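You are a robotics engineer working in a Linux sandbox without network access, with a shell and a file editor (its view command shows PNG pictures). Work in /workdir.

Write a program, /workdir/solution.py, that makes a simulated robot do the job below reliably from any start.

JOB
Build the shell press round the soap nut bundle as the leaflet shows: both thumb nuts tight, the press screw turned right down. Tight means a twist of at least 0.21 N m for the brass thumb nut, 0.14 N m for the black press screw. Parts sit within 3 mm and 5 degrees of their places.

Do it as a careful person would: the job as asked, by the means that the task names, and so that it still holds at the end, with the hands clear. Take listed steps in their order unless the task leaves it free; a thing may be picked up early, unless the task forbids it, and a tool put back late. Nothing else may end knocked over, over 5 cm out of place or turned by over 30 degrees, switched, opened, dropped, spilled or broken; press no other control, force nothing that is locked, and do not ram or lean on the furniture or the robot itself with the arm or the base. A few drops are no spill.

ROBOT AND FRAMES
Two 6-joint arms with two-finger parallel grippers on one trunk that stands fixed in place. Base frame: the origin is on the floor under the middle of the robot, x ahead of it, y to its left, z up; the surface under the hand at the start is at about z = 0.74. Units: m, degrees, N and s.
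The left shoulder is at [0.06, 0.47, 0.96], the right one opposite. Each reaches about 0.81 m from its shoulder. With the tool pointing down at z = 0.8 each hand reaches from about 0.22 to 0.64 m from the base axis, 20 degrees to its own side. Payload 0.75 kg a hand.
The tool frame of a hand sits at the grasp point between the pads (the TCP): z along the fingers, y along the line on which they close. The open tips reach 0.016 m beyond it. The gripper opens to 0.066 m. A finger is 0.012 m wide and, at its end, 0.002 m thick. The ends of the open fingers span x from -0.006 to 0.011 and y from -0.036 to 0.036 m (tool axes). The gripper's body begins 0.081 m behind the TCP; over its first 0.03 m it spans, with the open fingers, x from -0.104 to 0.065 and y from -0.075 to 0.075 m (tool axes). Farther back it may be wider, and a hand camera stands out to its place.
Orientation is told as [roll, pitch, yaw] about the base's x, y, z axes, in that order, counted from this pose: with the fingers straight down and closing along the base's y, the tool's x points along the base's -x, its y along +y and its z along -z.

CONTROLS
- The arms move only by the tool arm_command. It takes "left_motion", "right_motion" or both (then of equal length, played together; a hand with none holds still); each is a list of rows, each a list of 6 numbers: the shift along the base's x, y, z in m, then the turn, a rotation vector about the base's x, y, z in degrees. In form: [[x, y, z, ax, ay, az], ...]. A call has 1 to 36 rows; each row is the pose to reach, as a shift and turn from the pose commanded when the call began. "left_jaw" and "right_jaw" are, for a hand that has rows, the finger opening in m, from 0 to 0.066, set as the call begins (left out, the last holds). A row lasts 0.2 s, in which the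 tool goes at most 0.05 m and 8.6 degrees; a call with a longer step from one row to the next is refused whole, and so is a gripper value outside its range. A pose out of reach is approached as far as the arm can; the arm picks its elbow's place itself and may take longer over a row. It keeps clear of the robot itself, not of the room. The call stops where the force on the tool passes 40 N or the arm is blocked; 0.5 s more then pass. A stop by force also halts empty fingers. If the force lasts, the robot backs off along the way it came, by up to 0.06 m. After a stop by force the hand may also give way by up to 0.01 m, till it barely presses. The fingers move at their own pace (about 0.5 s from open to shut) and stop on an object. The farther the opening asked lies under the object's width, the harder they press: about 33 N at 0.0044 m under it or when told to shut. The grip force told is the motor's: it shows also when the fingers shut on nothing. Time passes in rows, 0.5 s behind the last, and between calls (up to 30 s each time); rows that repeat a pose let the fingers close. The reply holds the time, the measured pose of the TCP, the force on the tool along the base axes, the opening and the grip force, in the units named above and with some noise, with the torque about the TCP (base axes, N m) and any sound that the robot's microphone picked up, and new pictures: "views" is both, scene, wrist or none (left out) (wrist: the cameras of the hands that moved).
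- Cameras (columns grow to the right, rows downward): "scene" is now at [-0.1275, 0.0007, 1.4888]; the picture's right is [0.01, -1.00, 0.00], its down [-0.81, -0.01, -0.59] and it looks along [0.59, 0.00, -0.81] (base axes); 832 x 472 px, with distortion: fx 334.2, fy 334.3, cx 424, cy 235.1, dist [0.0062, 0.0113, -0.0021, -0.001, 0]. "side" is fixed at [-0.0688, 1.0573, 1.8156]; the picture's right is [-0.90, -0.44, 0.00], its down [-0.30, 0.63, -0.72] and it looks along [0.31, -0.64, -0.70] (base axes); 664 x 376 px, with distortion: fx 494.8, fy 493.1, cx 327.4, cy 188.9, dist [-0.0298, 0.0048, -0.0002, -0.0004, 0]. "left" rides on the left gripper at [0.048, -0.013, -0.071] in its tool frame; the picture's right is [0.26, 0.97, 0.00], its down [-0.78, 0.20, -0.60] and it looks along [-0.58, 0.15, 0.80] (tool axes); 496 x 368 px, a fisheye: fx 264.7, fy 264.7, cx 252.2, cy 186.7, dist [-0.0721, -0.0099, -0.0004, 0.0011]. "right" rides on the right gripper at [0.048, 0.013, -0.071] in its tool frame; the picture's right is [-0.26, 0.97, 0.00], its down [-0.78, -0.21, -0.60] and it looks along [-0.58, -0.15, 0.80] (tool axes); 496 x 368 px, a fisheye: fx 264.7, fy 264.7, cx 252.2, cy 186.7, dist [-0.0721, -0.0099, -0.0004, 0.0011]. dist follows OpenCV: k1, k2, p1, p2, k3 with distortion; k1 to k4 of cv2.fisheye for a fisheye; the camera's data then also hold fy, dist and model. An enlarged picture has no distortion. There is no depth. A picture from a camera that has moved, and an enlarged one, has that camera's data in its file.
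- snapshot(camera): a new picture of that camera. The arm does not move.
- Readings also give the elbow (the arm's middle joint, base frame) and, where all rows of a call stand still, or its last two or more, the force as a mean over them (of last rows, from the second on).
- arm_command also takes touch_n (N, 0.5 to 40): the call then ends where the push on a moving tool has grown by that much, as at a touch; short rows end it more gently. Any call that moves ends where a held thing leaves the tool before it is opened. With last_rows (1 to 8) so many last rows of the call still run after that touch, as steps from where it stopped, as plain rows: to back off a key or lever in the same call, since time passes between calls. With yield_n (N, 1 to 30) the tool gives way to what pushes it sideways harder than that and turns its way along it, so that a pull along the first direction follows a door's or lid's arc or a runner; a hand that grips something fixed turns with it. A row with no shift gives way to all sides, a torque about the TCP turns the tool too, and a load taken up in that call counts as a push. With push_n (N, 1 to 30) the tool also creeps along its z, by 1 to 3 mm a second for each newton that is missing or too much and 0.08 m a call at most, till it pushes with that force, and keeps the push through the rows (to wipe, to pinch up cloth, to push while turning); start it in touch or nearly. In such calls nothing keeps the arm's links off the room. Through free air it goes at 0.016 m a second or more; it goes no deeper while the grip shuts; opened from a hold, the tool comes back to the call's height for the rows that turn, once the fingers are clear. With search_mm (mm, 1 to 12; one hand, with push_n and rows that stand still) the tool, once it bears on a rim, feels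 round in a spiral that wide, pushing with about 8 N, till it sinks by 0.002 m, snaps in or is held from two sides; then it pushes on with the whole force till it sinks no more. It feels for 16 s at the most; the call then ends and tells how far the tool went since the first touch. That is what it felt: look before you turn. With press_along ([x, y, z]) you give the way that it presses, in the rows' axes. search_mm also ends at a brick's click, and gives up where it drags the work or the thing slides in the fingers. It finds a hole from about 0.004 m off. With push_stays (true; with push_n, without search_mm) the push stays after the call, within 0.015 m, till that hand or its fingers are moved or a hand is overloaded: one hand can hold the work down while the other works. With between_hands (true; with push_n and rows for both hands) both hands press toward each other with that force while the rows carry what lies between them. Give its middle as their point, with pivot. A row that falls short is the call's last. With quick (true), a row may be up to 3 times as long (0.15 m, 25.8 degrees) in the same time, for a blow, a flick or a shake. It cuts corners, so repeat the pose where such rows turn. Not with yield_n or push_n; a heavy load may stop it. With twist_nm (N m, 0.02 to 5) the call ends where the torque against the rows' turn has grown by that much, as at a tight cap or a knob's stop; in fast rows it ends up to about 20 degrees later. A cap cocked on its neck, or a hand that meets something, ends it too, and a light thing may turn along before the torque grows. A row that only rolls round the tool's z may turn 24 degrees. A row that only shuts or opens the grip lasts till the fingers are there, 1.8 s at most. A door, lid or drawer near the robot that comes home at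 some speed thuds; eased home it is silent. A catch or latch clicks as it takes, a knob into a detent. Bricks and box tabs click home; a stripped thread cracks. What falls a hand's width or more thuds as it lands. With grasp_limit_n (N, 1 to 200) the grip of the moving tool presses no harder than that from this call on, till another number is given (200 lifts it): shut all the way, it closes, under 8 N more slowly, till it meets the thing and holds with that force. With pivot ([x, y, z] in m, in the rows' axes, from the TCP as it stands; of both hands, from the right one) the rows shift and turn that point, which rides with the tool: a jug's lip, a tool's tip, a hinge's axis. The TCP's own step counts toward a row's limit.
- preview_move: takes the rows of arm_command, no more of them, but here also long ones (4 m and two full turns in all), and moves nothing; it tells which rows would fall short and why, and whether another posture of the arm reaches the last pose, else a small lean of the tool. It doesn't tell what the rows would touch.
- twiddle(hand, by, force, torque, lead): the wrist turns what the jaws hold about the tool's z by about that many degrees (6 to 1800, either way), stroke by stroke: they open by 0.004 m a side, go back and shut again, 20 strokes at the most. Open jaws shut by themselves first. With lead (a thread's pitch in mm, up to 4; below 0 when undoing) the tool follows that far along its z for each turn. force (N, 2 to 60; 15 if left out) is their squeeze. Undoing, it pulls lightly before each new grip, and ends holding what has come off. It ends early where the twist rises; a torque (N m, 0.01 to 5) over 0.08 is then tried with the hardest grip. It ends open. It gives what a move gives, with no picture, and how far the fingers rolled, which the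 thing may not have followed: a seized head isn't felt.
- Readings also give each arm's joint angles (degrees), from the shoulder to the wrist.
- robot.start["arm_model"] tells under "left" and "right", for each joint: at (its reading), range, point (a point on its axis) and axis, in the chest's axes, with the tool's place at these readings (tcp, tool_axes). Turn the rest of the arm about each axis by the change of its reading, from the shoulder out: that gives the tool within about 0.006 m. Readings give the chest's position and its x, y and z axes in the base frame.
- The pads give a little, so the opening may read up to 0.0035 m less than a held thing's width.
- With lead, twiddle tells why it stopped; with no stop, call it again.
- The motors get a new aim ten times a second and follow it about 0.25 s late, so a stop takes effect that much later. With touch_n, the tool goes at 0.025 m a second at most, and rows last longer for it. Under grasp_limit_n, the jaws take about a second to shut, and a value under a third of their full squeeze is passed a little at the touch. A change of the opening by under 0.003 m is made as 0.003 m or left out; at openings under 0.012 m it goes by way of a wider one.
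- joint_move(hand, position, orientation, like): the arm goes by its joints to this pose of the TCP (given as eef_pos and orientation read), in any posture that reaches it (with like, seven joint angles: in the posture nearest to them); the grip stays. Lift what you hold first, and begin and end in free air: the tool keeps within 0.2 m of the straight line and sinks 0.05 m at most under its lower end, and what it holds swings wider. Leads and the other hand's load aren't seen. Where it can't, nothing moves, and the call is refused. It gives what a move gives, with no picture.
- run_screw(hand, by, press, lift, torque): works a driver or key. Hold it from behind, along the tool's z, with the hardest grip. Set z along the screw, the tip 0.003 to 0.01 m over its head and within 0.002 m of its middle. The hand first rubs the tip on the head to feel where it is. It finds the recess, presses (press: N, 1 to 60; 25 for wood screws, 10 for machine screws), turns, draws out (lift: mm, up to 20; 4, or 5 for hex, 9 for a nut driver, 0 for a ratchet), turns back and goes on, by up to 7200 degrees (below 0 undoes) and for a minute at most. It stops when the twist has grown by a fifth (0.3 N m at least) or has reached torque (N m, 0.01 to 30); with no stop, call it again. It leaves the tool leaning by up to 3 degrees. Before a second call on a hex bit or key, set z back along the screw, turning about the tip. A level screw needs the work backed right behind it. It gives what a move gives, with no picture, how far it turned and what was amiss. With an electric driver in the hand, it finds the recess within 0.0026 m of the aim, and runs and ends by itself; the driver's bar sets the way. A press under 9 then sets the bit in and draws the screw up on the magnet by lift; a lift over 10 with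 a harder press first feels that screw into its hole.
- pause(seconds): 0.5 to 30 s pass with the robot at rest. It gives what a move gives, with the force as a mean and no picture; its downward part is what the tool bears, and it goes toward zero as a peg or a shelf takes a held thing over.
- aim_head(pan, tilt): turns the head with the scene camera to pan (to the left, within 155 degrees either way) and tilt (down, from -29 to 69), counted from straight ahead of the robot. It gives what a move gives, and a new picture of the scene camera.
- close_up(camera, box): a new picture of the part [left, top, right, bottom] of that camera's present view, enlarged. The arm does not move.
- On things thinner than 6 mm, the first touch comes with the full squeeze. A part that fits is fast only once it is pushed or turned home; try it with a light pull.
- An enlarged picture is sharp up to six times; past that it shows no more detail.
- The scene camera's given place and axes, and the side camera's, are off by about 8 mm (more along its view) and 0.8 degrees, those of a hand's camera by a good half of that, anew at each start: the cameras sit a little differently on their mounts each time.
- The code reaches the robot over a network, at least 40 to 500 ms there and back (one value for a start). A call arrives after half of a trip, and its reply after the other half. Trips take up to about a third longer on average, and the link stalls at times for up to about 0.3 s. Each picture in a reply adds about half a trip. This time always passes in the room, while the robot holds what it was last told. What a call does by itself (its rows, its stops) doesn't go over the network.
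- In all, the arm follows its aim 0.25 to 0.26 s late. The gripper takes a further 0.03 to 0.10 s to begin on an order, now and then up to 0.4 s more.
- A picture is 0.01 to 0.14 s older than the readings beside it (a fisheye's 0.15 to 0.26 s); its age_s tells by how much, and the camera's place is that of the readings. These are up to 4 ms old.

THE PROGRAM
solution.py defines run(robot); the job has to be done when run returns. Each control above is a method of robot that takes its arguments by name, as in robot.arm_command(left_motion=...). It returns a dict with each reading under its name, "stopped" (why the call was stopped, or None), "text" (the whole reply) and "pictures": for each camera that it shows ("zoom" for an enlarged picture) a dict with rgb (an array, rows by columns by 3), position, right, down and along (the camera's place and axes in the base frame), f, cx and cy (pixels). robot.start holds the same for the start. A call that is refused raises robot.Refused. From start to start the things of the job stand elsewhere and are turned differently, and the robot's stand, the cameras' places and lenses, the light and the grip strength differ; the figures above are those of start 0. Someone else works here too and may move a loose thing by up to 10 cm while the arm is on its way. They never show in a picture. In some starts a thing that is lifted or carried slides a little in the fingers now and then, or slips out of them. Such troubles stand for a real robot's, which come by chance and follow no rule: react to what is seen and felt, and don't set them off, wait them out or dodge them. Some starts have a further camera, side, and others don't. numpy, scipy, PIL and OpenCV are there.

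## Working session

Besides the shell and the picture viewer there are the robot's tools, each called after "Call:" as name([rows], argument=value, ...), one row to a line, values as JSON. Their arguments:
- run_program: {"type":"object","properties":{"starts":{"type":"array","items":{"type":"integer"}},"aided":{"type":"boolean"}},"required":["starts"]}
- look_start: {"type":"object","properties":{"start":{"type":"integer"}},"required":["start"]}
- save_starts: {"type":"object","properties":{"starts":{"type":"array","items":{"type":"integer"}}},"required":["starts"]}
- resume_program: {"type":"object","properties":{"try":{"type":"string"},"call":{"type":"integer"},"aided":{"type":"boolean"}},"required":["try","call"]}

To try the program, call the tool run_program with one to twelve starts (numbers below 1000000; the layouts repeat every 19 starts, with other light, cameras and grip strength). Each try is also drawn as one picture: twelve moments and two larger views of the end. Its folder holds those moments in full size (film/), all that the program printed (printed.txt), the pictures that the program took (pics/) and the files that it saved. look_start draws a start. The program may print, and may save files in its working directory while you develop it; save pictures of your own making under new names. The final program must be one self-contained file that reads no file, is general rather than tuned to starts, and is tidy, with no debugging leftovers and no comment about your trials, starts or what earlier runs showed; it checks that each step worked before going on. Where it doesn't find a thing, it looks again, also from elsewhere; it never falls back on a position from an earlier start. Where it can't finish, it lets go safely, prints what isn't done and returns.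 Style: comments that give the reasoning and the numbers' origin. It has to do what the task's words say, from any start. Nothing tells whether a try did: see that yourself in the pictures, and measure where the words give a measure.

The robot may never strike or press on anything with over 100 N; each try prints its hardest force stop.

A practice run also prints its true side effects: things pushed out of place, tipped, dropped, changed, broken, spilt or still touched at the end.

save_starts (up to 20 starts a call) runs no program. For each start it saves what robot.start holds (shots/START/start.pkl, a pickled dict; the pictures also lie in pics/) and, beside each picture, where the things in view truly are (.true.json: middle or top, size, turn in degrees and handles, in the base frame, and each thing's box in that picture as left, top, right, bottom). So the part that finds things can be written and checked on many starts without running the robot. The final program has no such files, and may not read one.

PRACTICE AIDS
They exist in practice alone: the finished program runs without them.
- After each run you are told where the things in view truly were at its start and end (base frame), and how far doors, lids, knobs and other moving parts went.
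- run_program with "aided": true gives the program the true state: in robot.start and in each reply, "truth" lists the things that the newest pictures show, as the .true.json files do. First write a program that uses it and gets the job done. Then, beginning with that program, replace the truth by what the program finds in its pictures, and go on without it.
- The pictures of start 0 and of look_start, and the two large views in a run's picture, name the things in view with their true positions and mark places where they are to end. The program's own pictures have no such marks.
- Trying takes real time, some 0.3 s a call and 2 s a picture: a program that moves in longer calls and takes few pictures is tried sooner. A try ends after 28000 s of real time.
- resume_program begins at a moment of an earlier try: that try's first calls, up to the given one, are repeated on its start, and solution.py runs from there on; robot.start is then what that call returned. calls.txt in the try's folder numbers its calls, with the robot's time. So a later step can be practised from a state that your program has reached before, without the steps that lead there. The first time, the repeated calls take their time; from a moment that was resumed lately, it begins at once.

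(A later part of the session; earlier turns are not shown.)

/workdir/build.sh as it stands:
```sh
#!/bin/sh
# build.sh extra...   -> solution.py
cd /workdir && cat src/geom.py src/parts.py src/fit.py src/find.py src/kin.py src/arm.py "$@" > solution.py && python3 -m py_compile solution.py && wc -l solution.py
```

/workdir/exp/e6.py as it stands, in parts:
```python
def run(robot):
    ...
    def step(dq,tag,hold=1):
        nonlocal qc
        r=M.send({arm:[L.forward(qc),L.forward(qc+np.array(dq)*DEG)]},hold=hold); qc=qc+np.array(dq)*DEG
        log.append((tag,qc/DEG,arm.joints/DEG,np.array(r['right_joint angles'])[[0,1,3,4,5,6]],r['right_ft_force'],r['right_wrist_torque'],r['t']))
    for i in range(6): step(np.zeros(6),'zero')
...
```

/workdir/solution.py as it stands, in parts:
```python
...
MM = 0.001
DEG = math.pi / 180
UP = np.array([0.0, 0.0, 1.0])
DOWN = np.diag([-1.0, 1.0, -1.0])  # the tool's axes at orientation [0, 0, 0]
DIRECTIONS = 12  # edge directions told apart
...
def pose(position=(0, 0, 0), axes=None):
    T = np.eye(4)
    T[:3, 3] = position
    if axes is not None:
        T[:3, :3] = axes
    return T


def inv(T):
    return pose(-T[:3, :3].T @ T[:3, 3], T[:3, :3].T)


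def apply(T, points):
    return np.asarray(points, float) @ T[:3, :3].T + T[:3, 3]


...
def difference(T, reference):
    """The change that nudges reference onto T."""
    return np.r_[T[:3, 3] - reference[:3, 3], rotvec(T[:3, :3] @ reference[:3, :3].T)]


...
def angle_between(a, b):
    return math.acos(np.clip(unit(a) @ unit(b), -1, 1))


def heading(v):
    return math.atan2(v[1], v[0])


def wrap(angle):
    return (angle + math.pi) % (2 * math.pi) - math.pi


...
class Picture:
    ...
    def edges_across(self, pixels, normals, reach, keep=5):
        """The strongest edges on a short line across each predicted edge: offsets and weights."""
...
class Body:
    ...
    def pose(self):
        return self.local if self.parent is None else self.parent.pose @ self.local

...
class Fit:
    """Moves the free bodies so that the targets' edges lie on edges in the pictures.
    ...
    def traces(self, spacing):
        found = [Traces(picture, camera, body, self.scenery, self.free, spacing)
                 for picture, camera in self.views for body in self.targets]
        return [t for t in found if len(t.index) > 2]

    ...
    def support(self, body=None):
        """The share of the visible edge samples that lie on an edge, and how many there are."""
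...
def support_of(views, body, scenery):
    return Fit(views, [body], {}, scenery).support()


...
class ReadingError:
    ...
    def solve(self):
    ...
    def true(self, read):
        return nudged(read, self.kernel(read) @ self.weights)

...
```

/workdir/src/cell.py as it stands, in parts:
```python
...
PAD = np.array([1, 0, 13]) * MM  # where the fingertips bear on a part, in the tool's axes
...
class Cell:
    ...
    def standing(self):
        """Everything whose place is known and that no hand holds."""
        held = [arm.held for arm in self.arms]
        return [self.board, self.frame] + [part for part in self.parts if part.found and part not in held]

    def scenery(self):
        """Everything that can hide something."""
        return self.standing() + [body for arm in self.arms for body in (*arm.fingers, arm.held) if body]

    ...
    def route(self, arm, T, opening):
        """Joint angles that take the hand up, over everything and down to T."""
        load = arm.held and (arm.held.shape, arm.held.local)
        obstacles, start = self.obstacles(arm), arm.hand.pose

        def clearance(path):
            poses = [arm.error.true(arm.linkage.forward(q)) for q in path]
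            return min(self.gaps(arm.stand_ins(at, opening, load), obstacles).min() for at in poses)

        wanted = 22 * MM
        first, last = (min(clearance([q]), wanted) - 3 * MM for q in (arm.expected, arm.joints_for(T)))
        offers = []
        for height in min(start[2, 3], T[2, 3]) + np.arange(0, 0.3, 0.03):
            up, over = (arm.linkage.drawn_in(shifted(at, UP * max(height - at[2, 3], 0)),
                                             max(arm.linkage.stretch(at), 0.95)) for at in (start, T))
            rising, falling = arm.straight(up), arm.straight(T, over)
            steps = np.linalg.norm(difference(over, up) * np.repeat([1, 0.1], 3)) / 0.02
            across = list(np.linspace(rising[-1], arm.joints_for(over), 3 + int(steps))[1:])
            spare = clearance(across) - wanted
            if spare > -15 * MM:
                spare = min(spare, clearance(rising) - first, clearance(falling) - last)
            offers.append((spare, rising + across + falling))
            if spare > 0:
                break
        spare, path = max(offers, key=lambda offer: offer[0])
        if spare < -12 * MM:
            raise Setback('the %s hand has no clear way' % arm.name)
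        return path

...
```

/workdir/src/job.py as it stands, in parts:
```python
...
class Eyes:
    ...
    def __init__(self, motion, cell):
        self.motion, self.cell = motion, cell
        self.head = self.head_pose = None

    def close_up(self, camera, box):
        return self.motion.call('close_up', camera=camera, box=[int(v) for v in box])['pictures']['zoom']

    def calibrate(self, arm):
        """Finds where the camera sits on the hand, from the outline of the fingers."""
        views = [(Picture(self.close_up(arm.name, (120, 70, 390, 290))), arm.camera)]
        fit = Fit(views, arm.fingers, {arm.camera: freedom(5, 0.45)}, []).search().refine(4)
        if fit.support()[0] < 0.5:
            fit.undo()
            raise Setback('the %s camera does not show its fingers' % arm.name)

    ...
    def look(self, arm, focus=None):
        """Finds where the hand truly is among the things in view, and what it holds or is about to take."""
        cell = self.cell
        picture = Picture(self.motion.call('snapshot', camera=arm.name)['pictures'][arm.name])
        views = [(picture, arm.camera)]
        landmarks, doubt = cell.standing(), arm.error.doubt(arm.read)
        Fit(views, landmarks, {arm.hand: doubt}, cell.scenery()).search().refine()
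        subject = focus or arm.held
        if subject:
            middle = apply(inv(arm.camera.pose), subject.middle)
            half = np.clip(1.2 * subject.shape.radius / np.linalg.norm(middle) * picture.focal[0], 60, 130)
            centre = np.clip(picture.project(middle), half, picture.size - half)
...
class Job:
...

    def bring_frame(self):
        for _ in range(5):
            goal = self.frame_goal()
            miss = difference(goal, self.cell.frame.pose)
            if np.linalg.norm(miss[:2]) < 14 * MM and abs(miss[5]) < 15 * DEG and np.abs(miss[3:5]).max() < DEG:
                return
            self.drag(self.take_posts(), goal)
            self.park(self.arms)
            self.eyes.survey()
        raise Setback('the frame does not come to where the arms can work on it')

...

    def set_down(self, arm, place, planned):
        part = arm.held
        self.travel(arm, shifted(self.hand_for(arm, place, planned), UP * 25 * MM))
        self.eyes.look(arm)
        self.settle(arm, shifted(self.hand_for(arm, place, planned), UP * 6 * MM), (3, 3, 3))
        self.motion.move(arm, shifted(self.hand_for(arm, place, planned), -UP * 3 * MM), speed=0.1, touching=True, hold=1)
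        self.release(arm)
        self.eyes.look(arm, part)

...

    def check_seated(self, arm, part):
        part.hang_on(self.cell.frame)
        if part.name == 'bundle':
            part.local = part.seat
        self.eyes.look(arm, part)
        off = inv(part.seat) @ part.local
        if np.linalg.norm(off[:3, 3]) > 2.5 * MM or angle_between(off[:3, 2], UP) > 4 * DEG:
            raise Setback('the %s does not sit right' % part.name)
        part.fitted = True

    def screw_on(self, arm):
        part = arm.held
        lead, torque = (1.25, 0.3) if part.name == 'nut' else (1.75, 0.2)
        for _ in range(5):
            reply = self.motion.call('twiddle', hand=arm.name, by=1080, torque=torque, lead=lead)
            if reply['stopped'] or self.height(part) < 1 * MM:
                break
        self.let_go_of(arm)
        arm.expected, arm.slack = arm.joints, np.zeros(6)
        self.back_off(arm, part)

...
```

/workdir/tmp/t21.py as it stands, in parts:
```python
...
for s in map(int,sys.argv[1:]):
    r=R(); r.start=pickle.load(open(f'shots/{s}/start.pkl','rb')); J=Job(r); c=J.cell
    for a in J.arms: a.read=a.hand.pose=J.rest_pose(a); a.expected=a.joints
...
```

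```bash
cd /workdir && export OMP_NUM_THREADS=1 OPENBLAS_NUM_THREADS=1
cat > exp/wrap.py <<'E'


# ---- development wrapper (not part of the final program) ----
import os, pickle, time, traceback, glob
np.set_printoptions(precision=1, suppress=True, linewidth=200)
_LOG = open('log.txt', 'w')
_N = [0]; _T = [0.0]; _JOB = [None]; _TRUTH = {}
os.makedirs('looks', exist_ok=True)
_U = np.repeat([MM, DEG], 3)
def log(*a): print('%3d %4.0f' % (_N[0], _T[0]), *a, file=_LOG, flush=True)
def _ps(b): return '%s t%.1f' % (b.position / MM, angle_between(b.axis, UP) / DEG) + ('' if b.shape.round else ' y%.1f' % (heading(b.pose[:, 0]) / DEG))

def _state(J):
    c = J.cell; bodies = [c.board, c.frame] + c.parts
    def par(b): return None if b.parent is None else 'frame' if b.parent is c.frame else [a.name for a in J.arms if a.hand is b.parent][0]
    return dict(bodies=[(b.local.copy(), par(b), {k: v for k, v in vars(b).items() if isinstance(v, (bool, int, float))}) for b in bodies],
                arms=[dict(cam=a.camera.local, seen=a.error.seen, expected=a.expected, slack=a.slack, read=a.read, opening=a.opening,
                           held=a.held and c.parts.index(a.held)) for a in J.arms],
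                head={k: v for k, v in (J.eyes.head or {}).items() if k != 'rgb'}, head_pose=J.eyes.head_pose, n=_N[0])
def _restore(J, s):
    c = J.cell
    for b, (local, par, attrs) in zip([c.board, c.frame] + c.parts, s['bodies']):
        b.parent = None if par is None else c.frame if par == 'frame' else [a.hand for a in J.arms if a.name == par][0]
        b.local = local
        for k in ('found', 'fitted', 'started', 'tight'):
            if k in attrs: setattr(b, k, attrs[k])
    for a, d in zip(J.arms, s['arms']):
        a.camera.local, a.error.seen, a.expected, a.slack = d['cam'], list(d['seen']), d['expected'], d['slack']
        a.error.solve(); a.held = None if d['held'] is None else c.parts[d['held']]
        a.read = d['read']; a.hand.pose = a.error.true(a.read); a.opening = d['opening']
        for f, side in zip(a.fingers, (1, -1)): f.local = pose((0, side * a.opening / 2, 0))
    J.eyes.head, J.eyes.head_pose = s['head'], s['head_pose']; _N[0] = s['n']

def _hook(cls, name, before=None, after=None):
    if not hasattr(cls, name): return
    f = getattr(cls, name)
    def g(self, *a, **k):
        ctx = before(self, *a, **k) if before else None
        try: r = f(self, *a, **k)
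        except Setback as e:
            if not getattr(e, 'logged', 0): log('!! SETBACK in', name, ':', e); e.logged = 1
            if after and name == 'look': after(self, None, ctx, *a, **k)
            raise
        if after: after(self, r, ctx, *a, **k)
        return r
    setattr(cls, name, g)

_PICS = []
def _call_after(M, r, ctx, control, **k):
    _N[0] += 1; _T[0] = r.get('t', _T[0]) or _T[0]
    for t in r.get('truth') or []:
        if isinstance(t, dict): _TRUTH.setdefault(_N[0], []).append(t)
    if control in ('snapshot', 'close_up'): _PICS.extend(r['pictures'].values()); return
    s = ''
    for a in M.arms:
        if a.name + '_motion' in k or k.get('hand') == a.name:
            s += ' %s %s o%.1f F%s' % (a.name[0], a.hand.position / MM, a.opening / MM, np.array(r[a.name + '_ft_force']).round())
            if a.held: s += ' %s%s' % (a.held.name[:3], (inv(_JOB[0].cell.frame.pose @ a.held.seat) @ a.held.pose)[:3, 3] / MM)
    log('  ', control[:7], s, r.get('stopped') or '')
    if control == 'twiddle' or r.get('stopped'):
        log('     ', {x: y for x, y in k.items() if 'motion' not in x}, ' / '.join(l for l in r['text'].split('\n') if not any(w in l for w in ('chest', 'elbow', 'eef', 'head pan', 'opening', 'orientation', 'ft_force'))))
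_hook(Motion, 'call', after=_call_after)

def _overlay(pic, cam, bodies, scenery):
    im = np.ascontiguousarray(pic.rgb[..., ::-1]).astype(np.uint8)
    for t in Fit([(pic, cam)], bodies, {}, scenery).traces(5):
        o, w = pic.edges_across(t.pixels, t.normals, 5)
        ok = (w * (np.abs(o) < np.hypot(0.9, 0.3e-3 * t.scale)[:, None])).max(1) > 0.2
        for p, g in zip(t.pixels, ok): cv2.circle(im, (int(p[0] * 16), int(p[1] * 16)), 14, (0, 255, 0) if g else (255, 0, 255), -1, cv2.LINE_AA, 4)
    return im
def _look_before(E, arm, focus=None, *a, **k):
    _PICS.clear(); s = focus or arm.held
    return arm.hand.pose, s and (s.local if s is arm.held else s.pose), _state(_JOB[0])
def _look_after(E, r, ctx, arm, focus=None, *a, **k):
    c = E.cell; s = focus or arm.held; pics = [Picture(p) for p in _PICS]
    if not pics: return
    pickle.dump((ctx[2], arm.name, focus and ([c.board, c.frame] + c.parts).index(focus), _PICS), open('looks/%03d.pkl' % _N[0], 'wb'))
    v = [(p, arm.camera) for p in pics]
    m = 'LOOK %s d%s sup %.2f/%d' % (arm.name[0], difference(arm.hand.pose, ctx[0]) / _U, *Fit(v[:1], c.standing(), {}, c.scenery()).support())
    if s:
        d = difference(s.local if s is arm.held else s.pose, ctx[1]) / _U
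        m += ' | %s sup %.2f/%d d%s %s' % (s.name, *support_of(v[-1:], s, c.scenery()), d, _ps(s) if s is not arm.held else '')
        if s.parent is c.frame: o = inv(s.seat) @ s.local; m += ' seat%s t%.1f' % (o[:3, 3] / MM, angle_between(o[:3, 2], UP) / DEG)
    log(m)
    ims = [_overlay(p, arm.camera, c.standing() + ([arm.held] if arm.held else []), c.scenery()) for p in pics]
    cv2.imwrite('looks/%03d.jpg' % _N[0], np.hstack([cv2.resize(i, (i.shape[1] * 368 // i.shape[0], 368), interpolation=cv2.INTER_AREA) for i in ims]))
_hook(Eyes, 'look', _look_before, _look_after)
def _survey_before(E, *a, **k): _PICS.clear(); return _state(_JOB[0])
def _survey_after(E, r, ctx, *a, **k):
    c = E.cell
    pickle.dump((ctx, _PICS), open('looks/%03d_survey.pkl' % _N[0], 'wb'))
    log('SURVEY', ' | '.join(b.name[:3] + (_ps(b) if getattr(b, 'found', 1) else ' MISSING') for b in [c.frame] + c.parts if not getattr(b, 'fitted', 0)))
_hook(Eyes, 'survey', _survey_before, _survey_after)
_hook(Eyes, 'calibrate', lambda E, a: a.camera.local, lambda E, r, ctx, a: log('MOUNT', a.name, difference(a.camera.local, ctx) / _U))
_hook(Cell, 'plan', None, lambda C, r, ctx, part, *a, **k: log('PLAN', part.name, r[0].name, r[1], None if r[3] is None else r[3][:3, 3] / MM))
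def _mark(name):
    def before(J, *a, **k):
        log('==', name, *[x.name for x in a if hasattr(x, 'name')])
        pickle.dump(_state(J), open('ck_%03d.pkl' % _N[0], 'wb'))
    _hook(Job, name, before)
for _n in ('bring_frame', 'take_posts', 'drag', 'fit', 'pick', 'set_down', 'insert', 'release', 'screw_on', 'check_seated', 'recover', 'finish'): _mark(_n)
def _settle_after(J, r, ctx, arm, T, within, point=PAD, **k):
    log('   settled', (apply(arm.hand.pose, point) - apply(T, point)) @ T[:3, :3] / MM, 'rot', difference(arm.hand.pose, T)[3:] / DEG)
_hook(Job, 'settle', None, _settle_after)

RESUME = None
def run(robot):
    t0 = time.time()
    if RESUME:
        first = pickle.load(open('/workdir/runs/%s/start.pkl' % RESUME[0], 'rb'))
        real = robot
        class Shim:
            start = first
            def __getattr__(self, n): return getattr(real, n)
        robot = Shim()
    pickle.dump(robot.start, open('start.pkl', 'wb'))
    J = _JOB[0] = Job(robot)
    try:
        if RESUME:
            _restore(J, pickle.load(open('/workdir/runs/%s/ck_%03d.pkl' % RESUME[:2], 'rb')))
            exec(RESUME[2], globals(), {'J': J, 'c': J.cell, 'left': J.arms[0], 'right': J.arms[1]})
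        else:
            J.run()
    except Exception:
        log(traceback.format_exc()); print('EXC', traceback.format_exc().strip().split('\n')[-1])
    print('fitted', sum(p.fitted for p in J.cell.parts), 'real %.0f s' % (time.time() - t0))
E
cat > dev.sh <<'E'
#!/bin/sh
# dev.sh [run ck code]  -> solution.py with the logging wrapper
cd /workdir && ./build.sh src/cell.py src/job.py exp/wrap.py
if [ -n "$1" ]; then printf 'RESUME = ("%s", %s, """%s""")\n' "$1" "$2" "$3" >> solution.py; fi
E
chmod +x dev.sh; ./dev.sh
(timeout 550 python3 tmp/t21.py 1 2 4 5 6 7 8 9 > tmp/a.txt 2>&1 &) ; timeout 550 python3 tmp/t21.py 10 11 12 13 14 15 16 17 18 > tmp/b.txt 2>&1; cat tmp/a.txt tmp/b.txt | sed 's/ [0-9]s//g'
```

```text
1859 solution.py
1 l+1 h65 l65 a0 r-1 h65 l55 a0 | y-25 | cup l-22>(0.30,0.21) l0 | sie l8 | bas l0 | bun l0 | ram l0 | bri r0 | nut r8>(0.44,-0.07) r0 | nut r0 | scr r15>(0.44,-0.07) r0
2 l-1 h65 l45 a0 r+1 h65 l65 a0 | y-25 | cup l15>(0.30,0.18) l0 | sie l8 | bas l0 | bun l0 | ram l0 | bri r0 | nut r0 | nut r0 | scr r15>(0.44,-0.10) r0
4 l-1 h65 l45 a12 r+1 h65 l65 a0 | y-25 | cup r-30>(0.44,-0.13) r0 | sie l8 | bas l8 | bun l0 | ram l22>(0.44,0.05) l0 | bri r0 | nut r0 | nut r0 | scr r0
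5 l-1 h65 l65 a0 r+1 h65 l65 a0 | y-25 | cup l-22>(0.33,0.16) l0 | sie l8 | bas l0 | bun l0 | ram l-15 | bri r0 | nut r0 | nut r0 | scr r15>(0.44,-0.09) r0
6 l-1 h65 l65 a0 r+1 h65 l65 a0 | y-25 | cup r52>(0.44,-0.14) r0 | sie l8 | bas l8 | bun l0 | ram l0 | bri r0 | nut r0 | nut r0 | scr r0
7 l-1 h65 l65 a0 r+1 h65 l65 a0 | y-25 | cup l15>(0.44,0.09) l0 | sie l8 | bas l0 | bun l0 | ram l0 | bri r0 | nut r0 | nut r0 | scr r15>(0.44,-0.08) r0
8 l+1 h65 l55 a-12 r-1 h65 l65 a0 | y-25 | cup l22>(0.44,0.06) l0 | sie l0 | bas l0 | bun l0 | ram l22>(0.44,0.06) l0 | bri r0 | nut r0 | nut r0 | scr r15>(0.44,-0.08) r0
9 l-1 h65 l65 a0 r+1 h85 l65 a0 | y-25 | cup l38>(0.47,0.09) l0 | sie l8 | bas l22 | bun l0 | ram l0 | bri r0 | nut r0 | nut r0 | scr r8>(0.44,-0.08) r0
10 l-1 h65 l45 a0 r+1 h65 l45 a12 | y-25 | cup l22>(0.44,-0.04) r0 | sie l15>(0.58,0.17) l8 | bas l8 | bun l0 | ram l0 | bri r0 | nut r0 | nut r0 | scr r0
11 l-1 h65 l65 a0 r+1 h65 l45 a0 | y-25 | cup l15>(0.30,0.15) l0 | sie l8 | bas l0 | bun l0 | ram l0 | bri r0 | nut r0 | nut r0 | scr r0
12 l-1 h65 l65 a0 r+1 h85 l35 a0 | y-25 | cup l22>(0.44,-0.04) r0 | sie l8 | bas r-22 | bun l8 | ram l0 | bri r0 | nut r0 | nut r0 | scr r0
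13 l-1 h65 l45 a0 r+1 h65 l65 a0 | y-25 | cup l-22>(0.33,0.16) l0 | sie l8 | bas l0 | bun l0 | ram l0 | bri r0 | nut r8>(0.44,-0.08) r0 | nut r0 | scr r15>(0.44,-0.08) r0
14 l-1 h65 l65 a0 r+1 h65 l45 a12 | y-25 | cup l-30>(0.33,0.15) l0 | sie l8 | bas r0 | bun l0 | ram l0 | bri r0 | nut r8>(0.44,-0.13) r0 | nut r0 | scr r8>(0.44,-0.09) r0
15 l-1 h65 l45 a0 r+1 h65 l55 a0 | y-25 | cup r38>(0.44,-0.13) r0 | sie l15>(0.44,0.01) l8 | bas r-15 | bun l8 | ram l0 | bri r0 | nut r0 | nut r0 | scr r0
16 l-1 h65 l65 a12 r+1 h65 l65 a0 | y-25 | cup l0 | sie l8 | bas r45>(0.44,-0.07) r0 | bun l0 | ram l0 | bri r0 | nut r0 | nut r0 | scr r8>(0.44,-0.10) r0
17 l+1 h65 l65 a0 r-1 h65 l65 a0 | y-25 | cup l8>(0.33,0.17) l0 | sie l0 | bas l0 | bun l0 | ram l0 | bri r0 | nut r8>(0.40,-0.04) r0 | nut r0 | scr r15>(0.44,-0.08) r0
18 l-1 h65 l65 a12 r+1 h65 l65 a0 | y-25 | cup r-22>(0.44,-0.09) r0 | sie l8 | bas l22 | bun l0 | ram l0 | bri r0 | nut r0 | nut r0 | scr r0
```

```bash
cd /workdir && ./dev.sh
```

```text
1859 solution.py
```

Call:
run_program(starts=[0])

```text
start 0: the program ran to its end; ended at 157 s after 60 calls; force stops 0; side effects: press base is still touched; picture: runs/014_start0/film.png
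truly, at the start (base frame, m): red press frame middle [0.507, -0.031, 0.823], turned -78.0 degrees; drip cup middle [0.596, 0.12, 0.77], turned -92.0 degrees; black sieve plate middle [0.599, 0.269, 0.756], turned 139.0 degrees; press basket middle [0.506, 0.124, 0.772], turned -92.0 degrees; brown soap nut bundle middle [0.525, 0.282, 0.76], turned 97.0 degrees; wooden ram middle [0.499, 0.196, 0.763], turned 120.0 degrees; red press bridge middle [0.44, -0.286, 0.761], turned 76.0 degrees; brass thumb nut middle [0.544, -0.175, 0.755], turned -169.0 degrees; brass thumb nut middle [0.517, -0.289, 0.755], turned 112.0 degrees; black press screw middle [0.591, -0.23, 0.773], turned -92.0 degrees; teal t-shirt middle [0.511, 0.543, 0.772], its own corners (two of the hem, then the upper outer ends) [[0.515, 0.464, 0.741], [0.507, 0.536, 0.741], [0.609, 0.592, 0.741], [0.434, 0.488, 0.741]], the middle of its top edge [0.534, 0.627, 0.745], 20% lying open; teal parts board middle [0.519, -0.027, 0.755], turned -92.0 degrees
truly, at the end (base frame, m): red press frame middle [0.283, 0.009, 0.815], turned -109.0 degrees; drip cup middle [0.602, 0.119, 0.77], turned -93.0 degrees; black sieve plate middle [0.607, 0.268, 0.756], turned 138.0 degrees; press basket middle [0.512, 0.124, 0.772], turned -93.0 degrees; brown soap nut bundle middle [0.53, 0.283, 0.76], turned 102.0 degrees; wooden ram middle [0.506, 0.197, 0.763], turned 119.0 degrees; red press bridge middle [0.441, -0.284, 0.761], turned 75.0 degrees; brass thumb nut middle [0.547, -0.175, 0.755], turned -170.0 degrees; brass thumb nut middle [0.518, -0.289, 0.755], turned 111.0 degrees; black press screw middle [0.593, -0.231, 0.773], turned -93.0 degrees; teal parts board middle [0.524, -0.027, 0.755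], turned -93.0 degrees
EXC <run_path>.Setback: a move was stopped: stopped in row 5 (right hand): the held thing left the tool; the commanded pose is now the measured one
fitted 0 real 279 s
```

```bash
cd /workdir && sed 's/  */ /g; s/\[ /[/g' runs/014_start0/log.txt | cut -c1-260 | head -90
```

```text
 1 4 arm_com l [250.1 499.5 1054.7] o45.1 F[2. 2. 2.] r [250.4 -498.8 1054.4] o45.1 F[4. -1. 1.] 
 2 4 MOUNT left [3.9 1.7 -1.1 -0.2 0.3 -0.3]
 3 4 MOUNT right [1.2 -5.3 -3.5 0.4 0.3 0.1]
 4 7 aim_hea 
 5 9 pause 
 9 9 SURVEY fra[507.6 -42.8 747.9] t0.0 y100.8 | cup[596.4 108.3 748. ] t0.0 | sie[601.9 258. 747.8] t0.0 | bas[506.4 112.9 748.1] t0.0 | bun[529.3 279.3 771.6] t146.7 | ram[500.4 185.8 748. ] t0.0 | bri[439.3 -296.9 749.2] t8.6 y74.6 | nut[541.3 -186.5 747.8]
 9 9 == bring_frame
 9 9 == take_posts
 10 36 arm_com l [434.7 85.3 842.1] o40.0 F[-2. 3. 3.] 
 11 37 arm_com l [434.9 85.1 842.2] o40.0 F[-3. 3. 2.] 
 12 37 LOOK l d[18.4 12.7 2.9 -3. 1.8 5.8] sup 0.73/725
 13 40 arm_com l [470. 48.2 826.5] o40.0 F[-3. 4. 3.] 
 15 40 LOOK l d[-0.4 -1.5 0.9 -0.2 0.1 -0.1] sup 0.75/717 | frame sup 0.83/352 d[-1.4 1.7 1.4 0. 0. 0.1] [506.5 -42.2 750.1] t0.0 y100.8
 16 45 arm_com l [493.4 23.3 813.1] o40.0 F[-3. 4. 3.] 
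 16 45 settled [2.2 -0.1 -0.1] rot [-0.2 -0. -0.1]
 17 50 arm_com r [453.2 -160.1 848. ] o40.0 F[0. -0. 2.] 
 18 50 LOOK r d[-5.5 -8.6 4.1 2.6 0.1 -1.5] sup 0.78/584
 19 53 arm_com r [488.7 -131.8 828.1] o40.0 F[-2. -2. 2.] 
 21 53 LOOK r d[0.6 0. 0.1 -0.1 0. -0.2] sup 0.79/695 | frame sup 0.84/436 d[-0.4 -0.2 0.2 -0. -0. -0.2] [505.5 -42.5 750.3] t0.0 y100.8
 22 58 arm_com r [517.4 -107. 813.2] o40.0 F[-3. -3. 3.] 
 22 58 settled [2. 0.6 0.7] rot [-0.1 0.1 -0. ]
 23 59 arm_com l [494.8 23.1 812.2] o13.2 F[-3. 2. 2.] r [518. -107.5 812.9] o13.7 F[-5. -5. 4.] 
 23 59 == drag
 24 61 arm_com l [471.9 23.9 812.3] o13.2 F[9. -9. -7.] r [490.4 -107.8 813.2] o13.7 F[12. 9. -7.] 
 25 64 arm_com l [445. 25.8 812.5] o13.2 F[9. -11. -5.] r [461.1 -106.6 813.1] o13.7 F[10. 7. -6.] 
 26 66 arm_com l [418.3 27.2 812.5] o13.2 F[8. -10. -7.] r [429.9 -105.8 813.1] o13.7 F[12. 7. -7.] 
 27 68 arm_com l [389.2 32. 811.5] o13.2 F[7. -8. -6.] r [396.9 -101.7 814.5] o13.7 F[11. 9. -8.] 
 28 70 arm_com l [362. 34.8 809.4] o13.2 F[4. -8. -9.] r [362. -99.4 811.1] o14.0 F[7. 6. -7.] 
 29 72 arm_com l [340.6 37.9 809.1] o13.4 F[8. -10. -0.] r [337.2 -96.4 809.8] o14.0 F[7. 5. -0.] 
 30 74 arm_com l [305.7 42.1 804.1] o13.4 F[3. -5. -2.] r [301.3 -92.9 805. ] o13.7 F[5. 7. -3.] 
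 31 75 arm_com l [305.3 42. 804.2] o13.4 F[4. -7. -2.] r [300. -93.1 805.2] o13.7 F[6. 5. -1.] 
 32 76 arm_com l [304.7 42.1 804.3] o13.4 F[4. -6. -2.] r [298.4 -93.2 805.1] o13.7 F[7. 6. -2.] 
 33 78 arm_com l [332.7 32.3 802.1] o9.5 F[-15. 12. 3.] r [318.9 -89.8 804.3] o13.7 F[-18. -16. 8.] 
 34 80 arm_com l [350.7 34.6 807.9] o40.9 F[-5. -0. 1.] r [334.7 -91.2 809.6] o40.0 F[-3. -1. 2.] 
 35 82 arm_com l [340.1 59.5 837.1] o42.0 F[-4. -14. -10.] r [340.3 -141.6 842.2] o39.5 F[2. 2. -5.] 
 36 85 arm_com l [450.5 183.5 921.9] o40.6 F[-1. -2. -2.] 
 37 86 arm_com l [450.3 183.7 927.2] o40.6 F[2. -3. -1.] 
 38 88 arm_com r [421.7 -266.1 882.7] o39.5 F[-0. 1. -3.] 
 42 88 SURVEY fra[279.6 48.1 741.4] t0.0 y46.6 | cup[596.1 108.4 747.8] t0.0 | sie[668.8 -222.3 757.6] t41.4 | bas[506.1 113.4 748.1] t0.0 | bun[597.1 -485.3 753.2] t59.9 | ram[499.9 186. 747.9] t0.0 | bri[437.6 -296.7 751.2] t8.1 y74.1 | nut[541.4 -186.9 747.
 42 88 == take_posts
 43 124 arm_com l [286.3 121.8 840.4] o40.6 F[1. -2. 3.] 
 44 124 LOOK l d[-6.2 -0.6 -0.6 0.5 -0.2 1. ] sup 0.72/785
 45 127 arm_com l [305.8 122.5 824.1] o40.6 F[-1. 2. 2.] 
 47 127 LOOK l d[-1.2 -1.2 0.1 -0.2 0.1 0.1] sup 0.76/750 | frame sup 0.85/311 d[-0.1 0.3 0.1 0. -0. -0. ] [280.3 48.1 741.5] t0.0 y46.4
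 48 132 arm_com l [325.1 94.3 804.4] o40.6 F[-3. 3. 3.] 
 49 134 arm_com l [325.2 96.1 805.7] o40.6 F[-2. 3. 2.] 
 49 134 settled [0.9 -0.4 0. ] rot [0.2 -0.1 -0.1]
 50 138 arm_com r [221.5 -10.3 881.1] o39.5 F[-1. -4. 0.] 
 51 138 LOOK r d[-11.6 -7.7 -4.3 -2.4 1.6 1.3] sup 0.79/460
 52 142 arm_com r [226.2 -15.4 855.6] o39.5 F[0. -4. 1.] 
 54 142 LOOK r d[1.7 -2.2 -0.5 -0.1 -0.3 -0.4] sup 0.76/455 | frame sup 0.80/528 d[-1. -1.6 1.4 -0. 0. 0.2] [278.6 47. 742.9] t0.0 y46.5
 55 146 arm_com r [234.6 -0.7 825.6] o39.5 F[-2. -3. 0.] 
 56 148 arm_com r [234.3 -0.5 828.2] o39.5 F[-1. -4. 2.] 
 56 148 settled [-0.9 -0.9 0.2] rot [0.2 0.1 0.1]
 57 150 arm_com l [327.9 95.4 806.4] o13.7 F[0. 2. 3.] r [233.9 0.4 828.7] o13.7 F[0. -9. 3.] 
 57 150 == drag
 58 152 arm_com l [312.9 81.2 804.8] o10.9 F[-2. 4. 6.] r [235.2 -31.5 825.4] o13.7 F[-1. 12. -8.] 
 59 154 arm_com l [308.4 57.2 801.8] o9.8 F[2. 3. 2.] r [245.4 -63.9 822. ] o13.7 F[-2. 10. -9.] 
 60 156 arm_com l [307.9 47.4 800. ] o8.7 F[-4. 9. 7.] r [278.3 -95.4 826.3] o0.0 F[-1. -0. 0.] stopped in row 5 (right hand): the held thing left the tool; the commanded pose is now the measured one
 60 156 {} t: 156.5 / left_wrist_torque: [0.21, 0.1, 0.1] / left_grip_force: 33.1 / left_joint angles: [59.7, 30.2, 0.0, 125.5, -8.5, -29.5, 0.5] / right_wrist_torque: [-0.02, 0.0, 0.02] / right_grip_force: 25.8 / right_joint angles: [59.1, 18.0, 0.0, 124.5, -
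 60 156 !! SETBACK in drag : a move was stopped: stopped in row 5 (right hand): the held thing left the tool; the commanded pose is now the measured one
 60 156 Traceback (most recent call last):
 File "solution.py", line 1856, in run
 J.run()
 ~~~~~^^
 File "solution.py", line 1726, in run
 self.bring_frame()
 ~~~~~~~~~~~~~~~~^^
 File "solution.py", line 1772, in g
 try: r = f(self, *a, **k)
 ~^^^^^^^^^^^^^^^
 File "solution.py", line 1546, in bring_frame
 self.drag(self.take_posts(), goal)
 ~~~~~~~~~^^^^^^^^^^^^^^^^^^^^^^^^^
 File "solution.py", line 1772, in g
 try: r = f(self, *a, **k)
 ~^^^^^^^^^^^^^^^
 File "solution.py", line 1597, in drag
 self.motion.follow({arm: arm.straight(shifted(post_grip(led, arm, *way), offsets[arm]))
 ~~~~~~~~~~~~~~~~~~^^^^^^^^^^^^^^^^^^^^^^^^^^^^^^^^^^^^^^^^^^^^^^^^^^^^^^^^^^^^^^^^^^^^^
 for arm, way in ways.items()}, speed=0.3, touching=True)
 ^^^^^^^^^^^^^^^^^^^^^^^^^^^^^^^^^^^^^^^^^^^^^^^^^^^^^^^^
 File "solution.py", line 1119, in follow
 reply = self.send({arm: plan[0] for arm, plan in plans.items()}, **options)
 File "solution.py", line 1112, in send
 raise Setback('a move was stopped: ' + str(reply['stopped']))
<run_path>.Setback: a move was stopped: stopped in row 5 (right hand): the held thing left the tool; the commanded pose is now the measured one
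```

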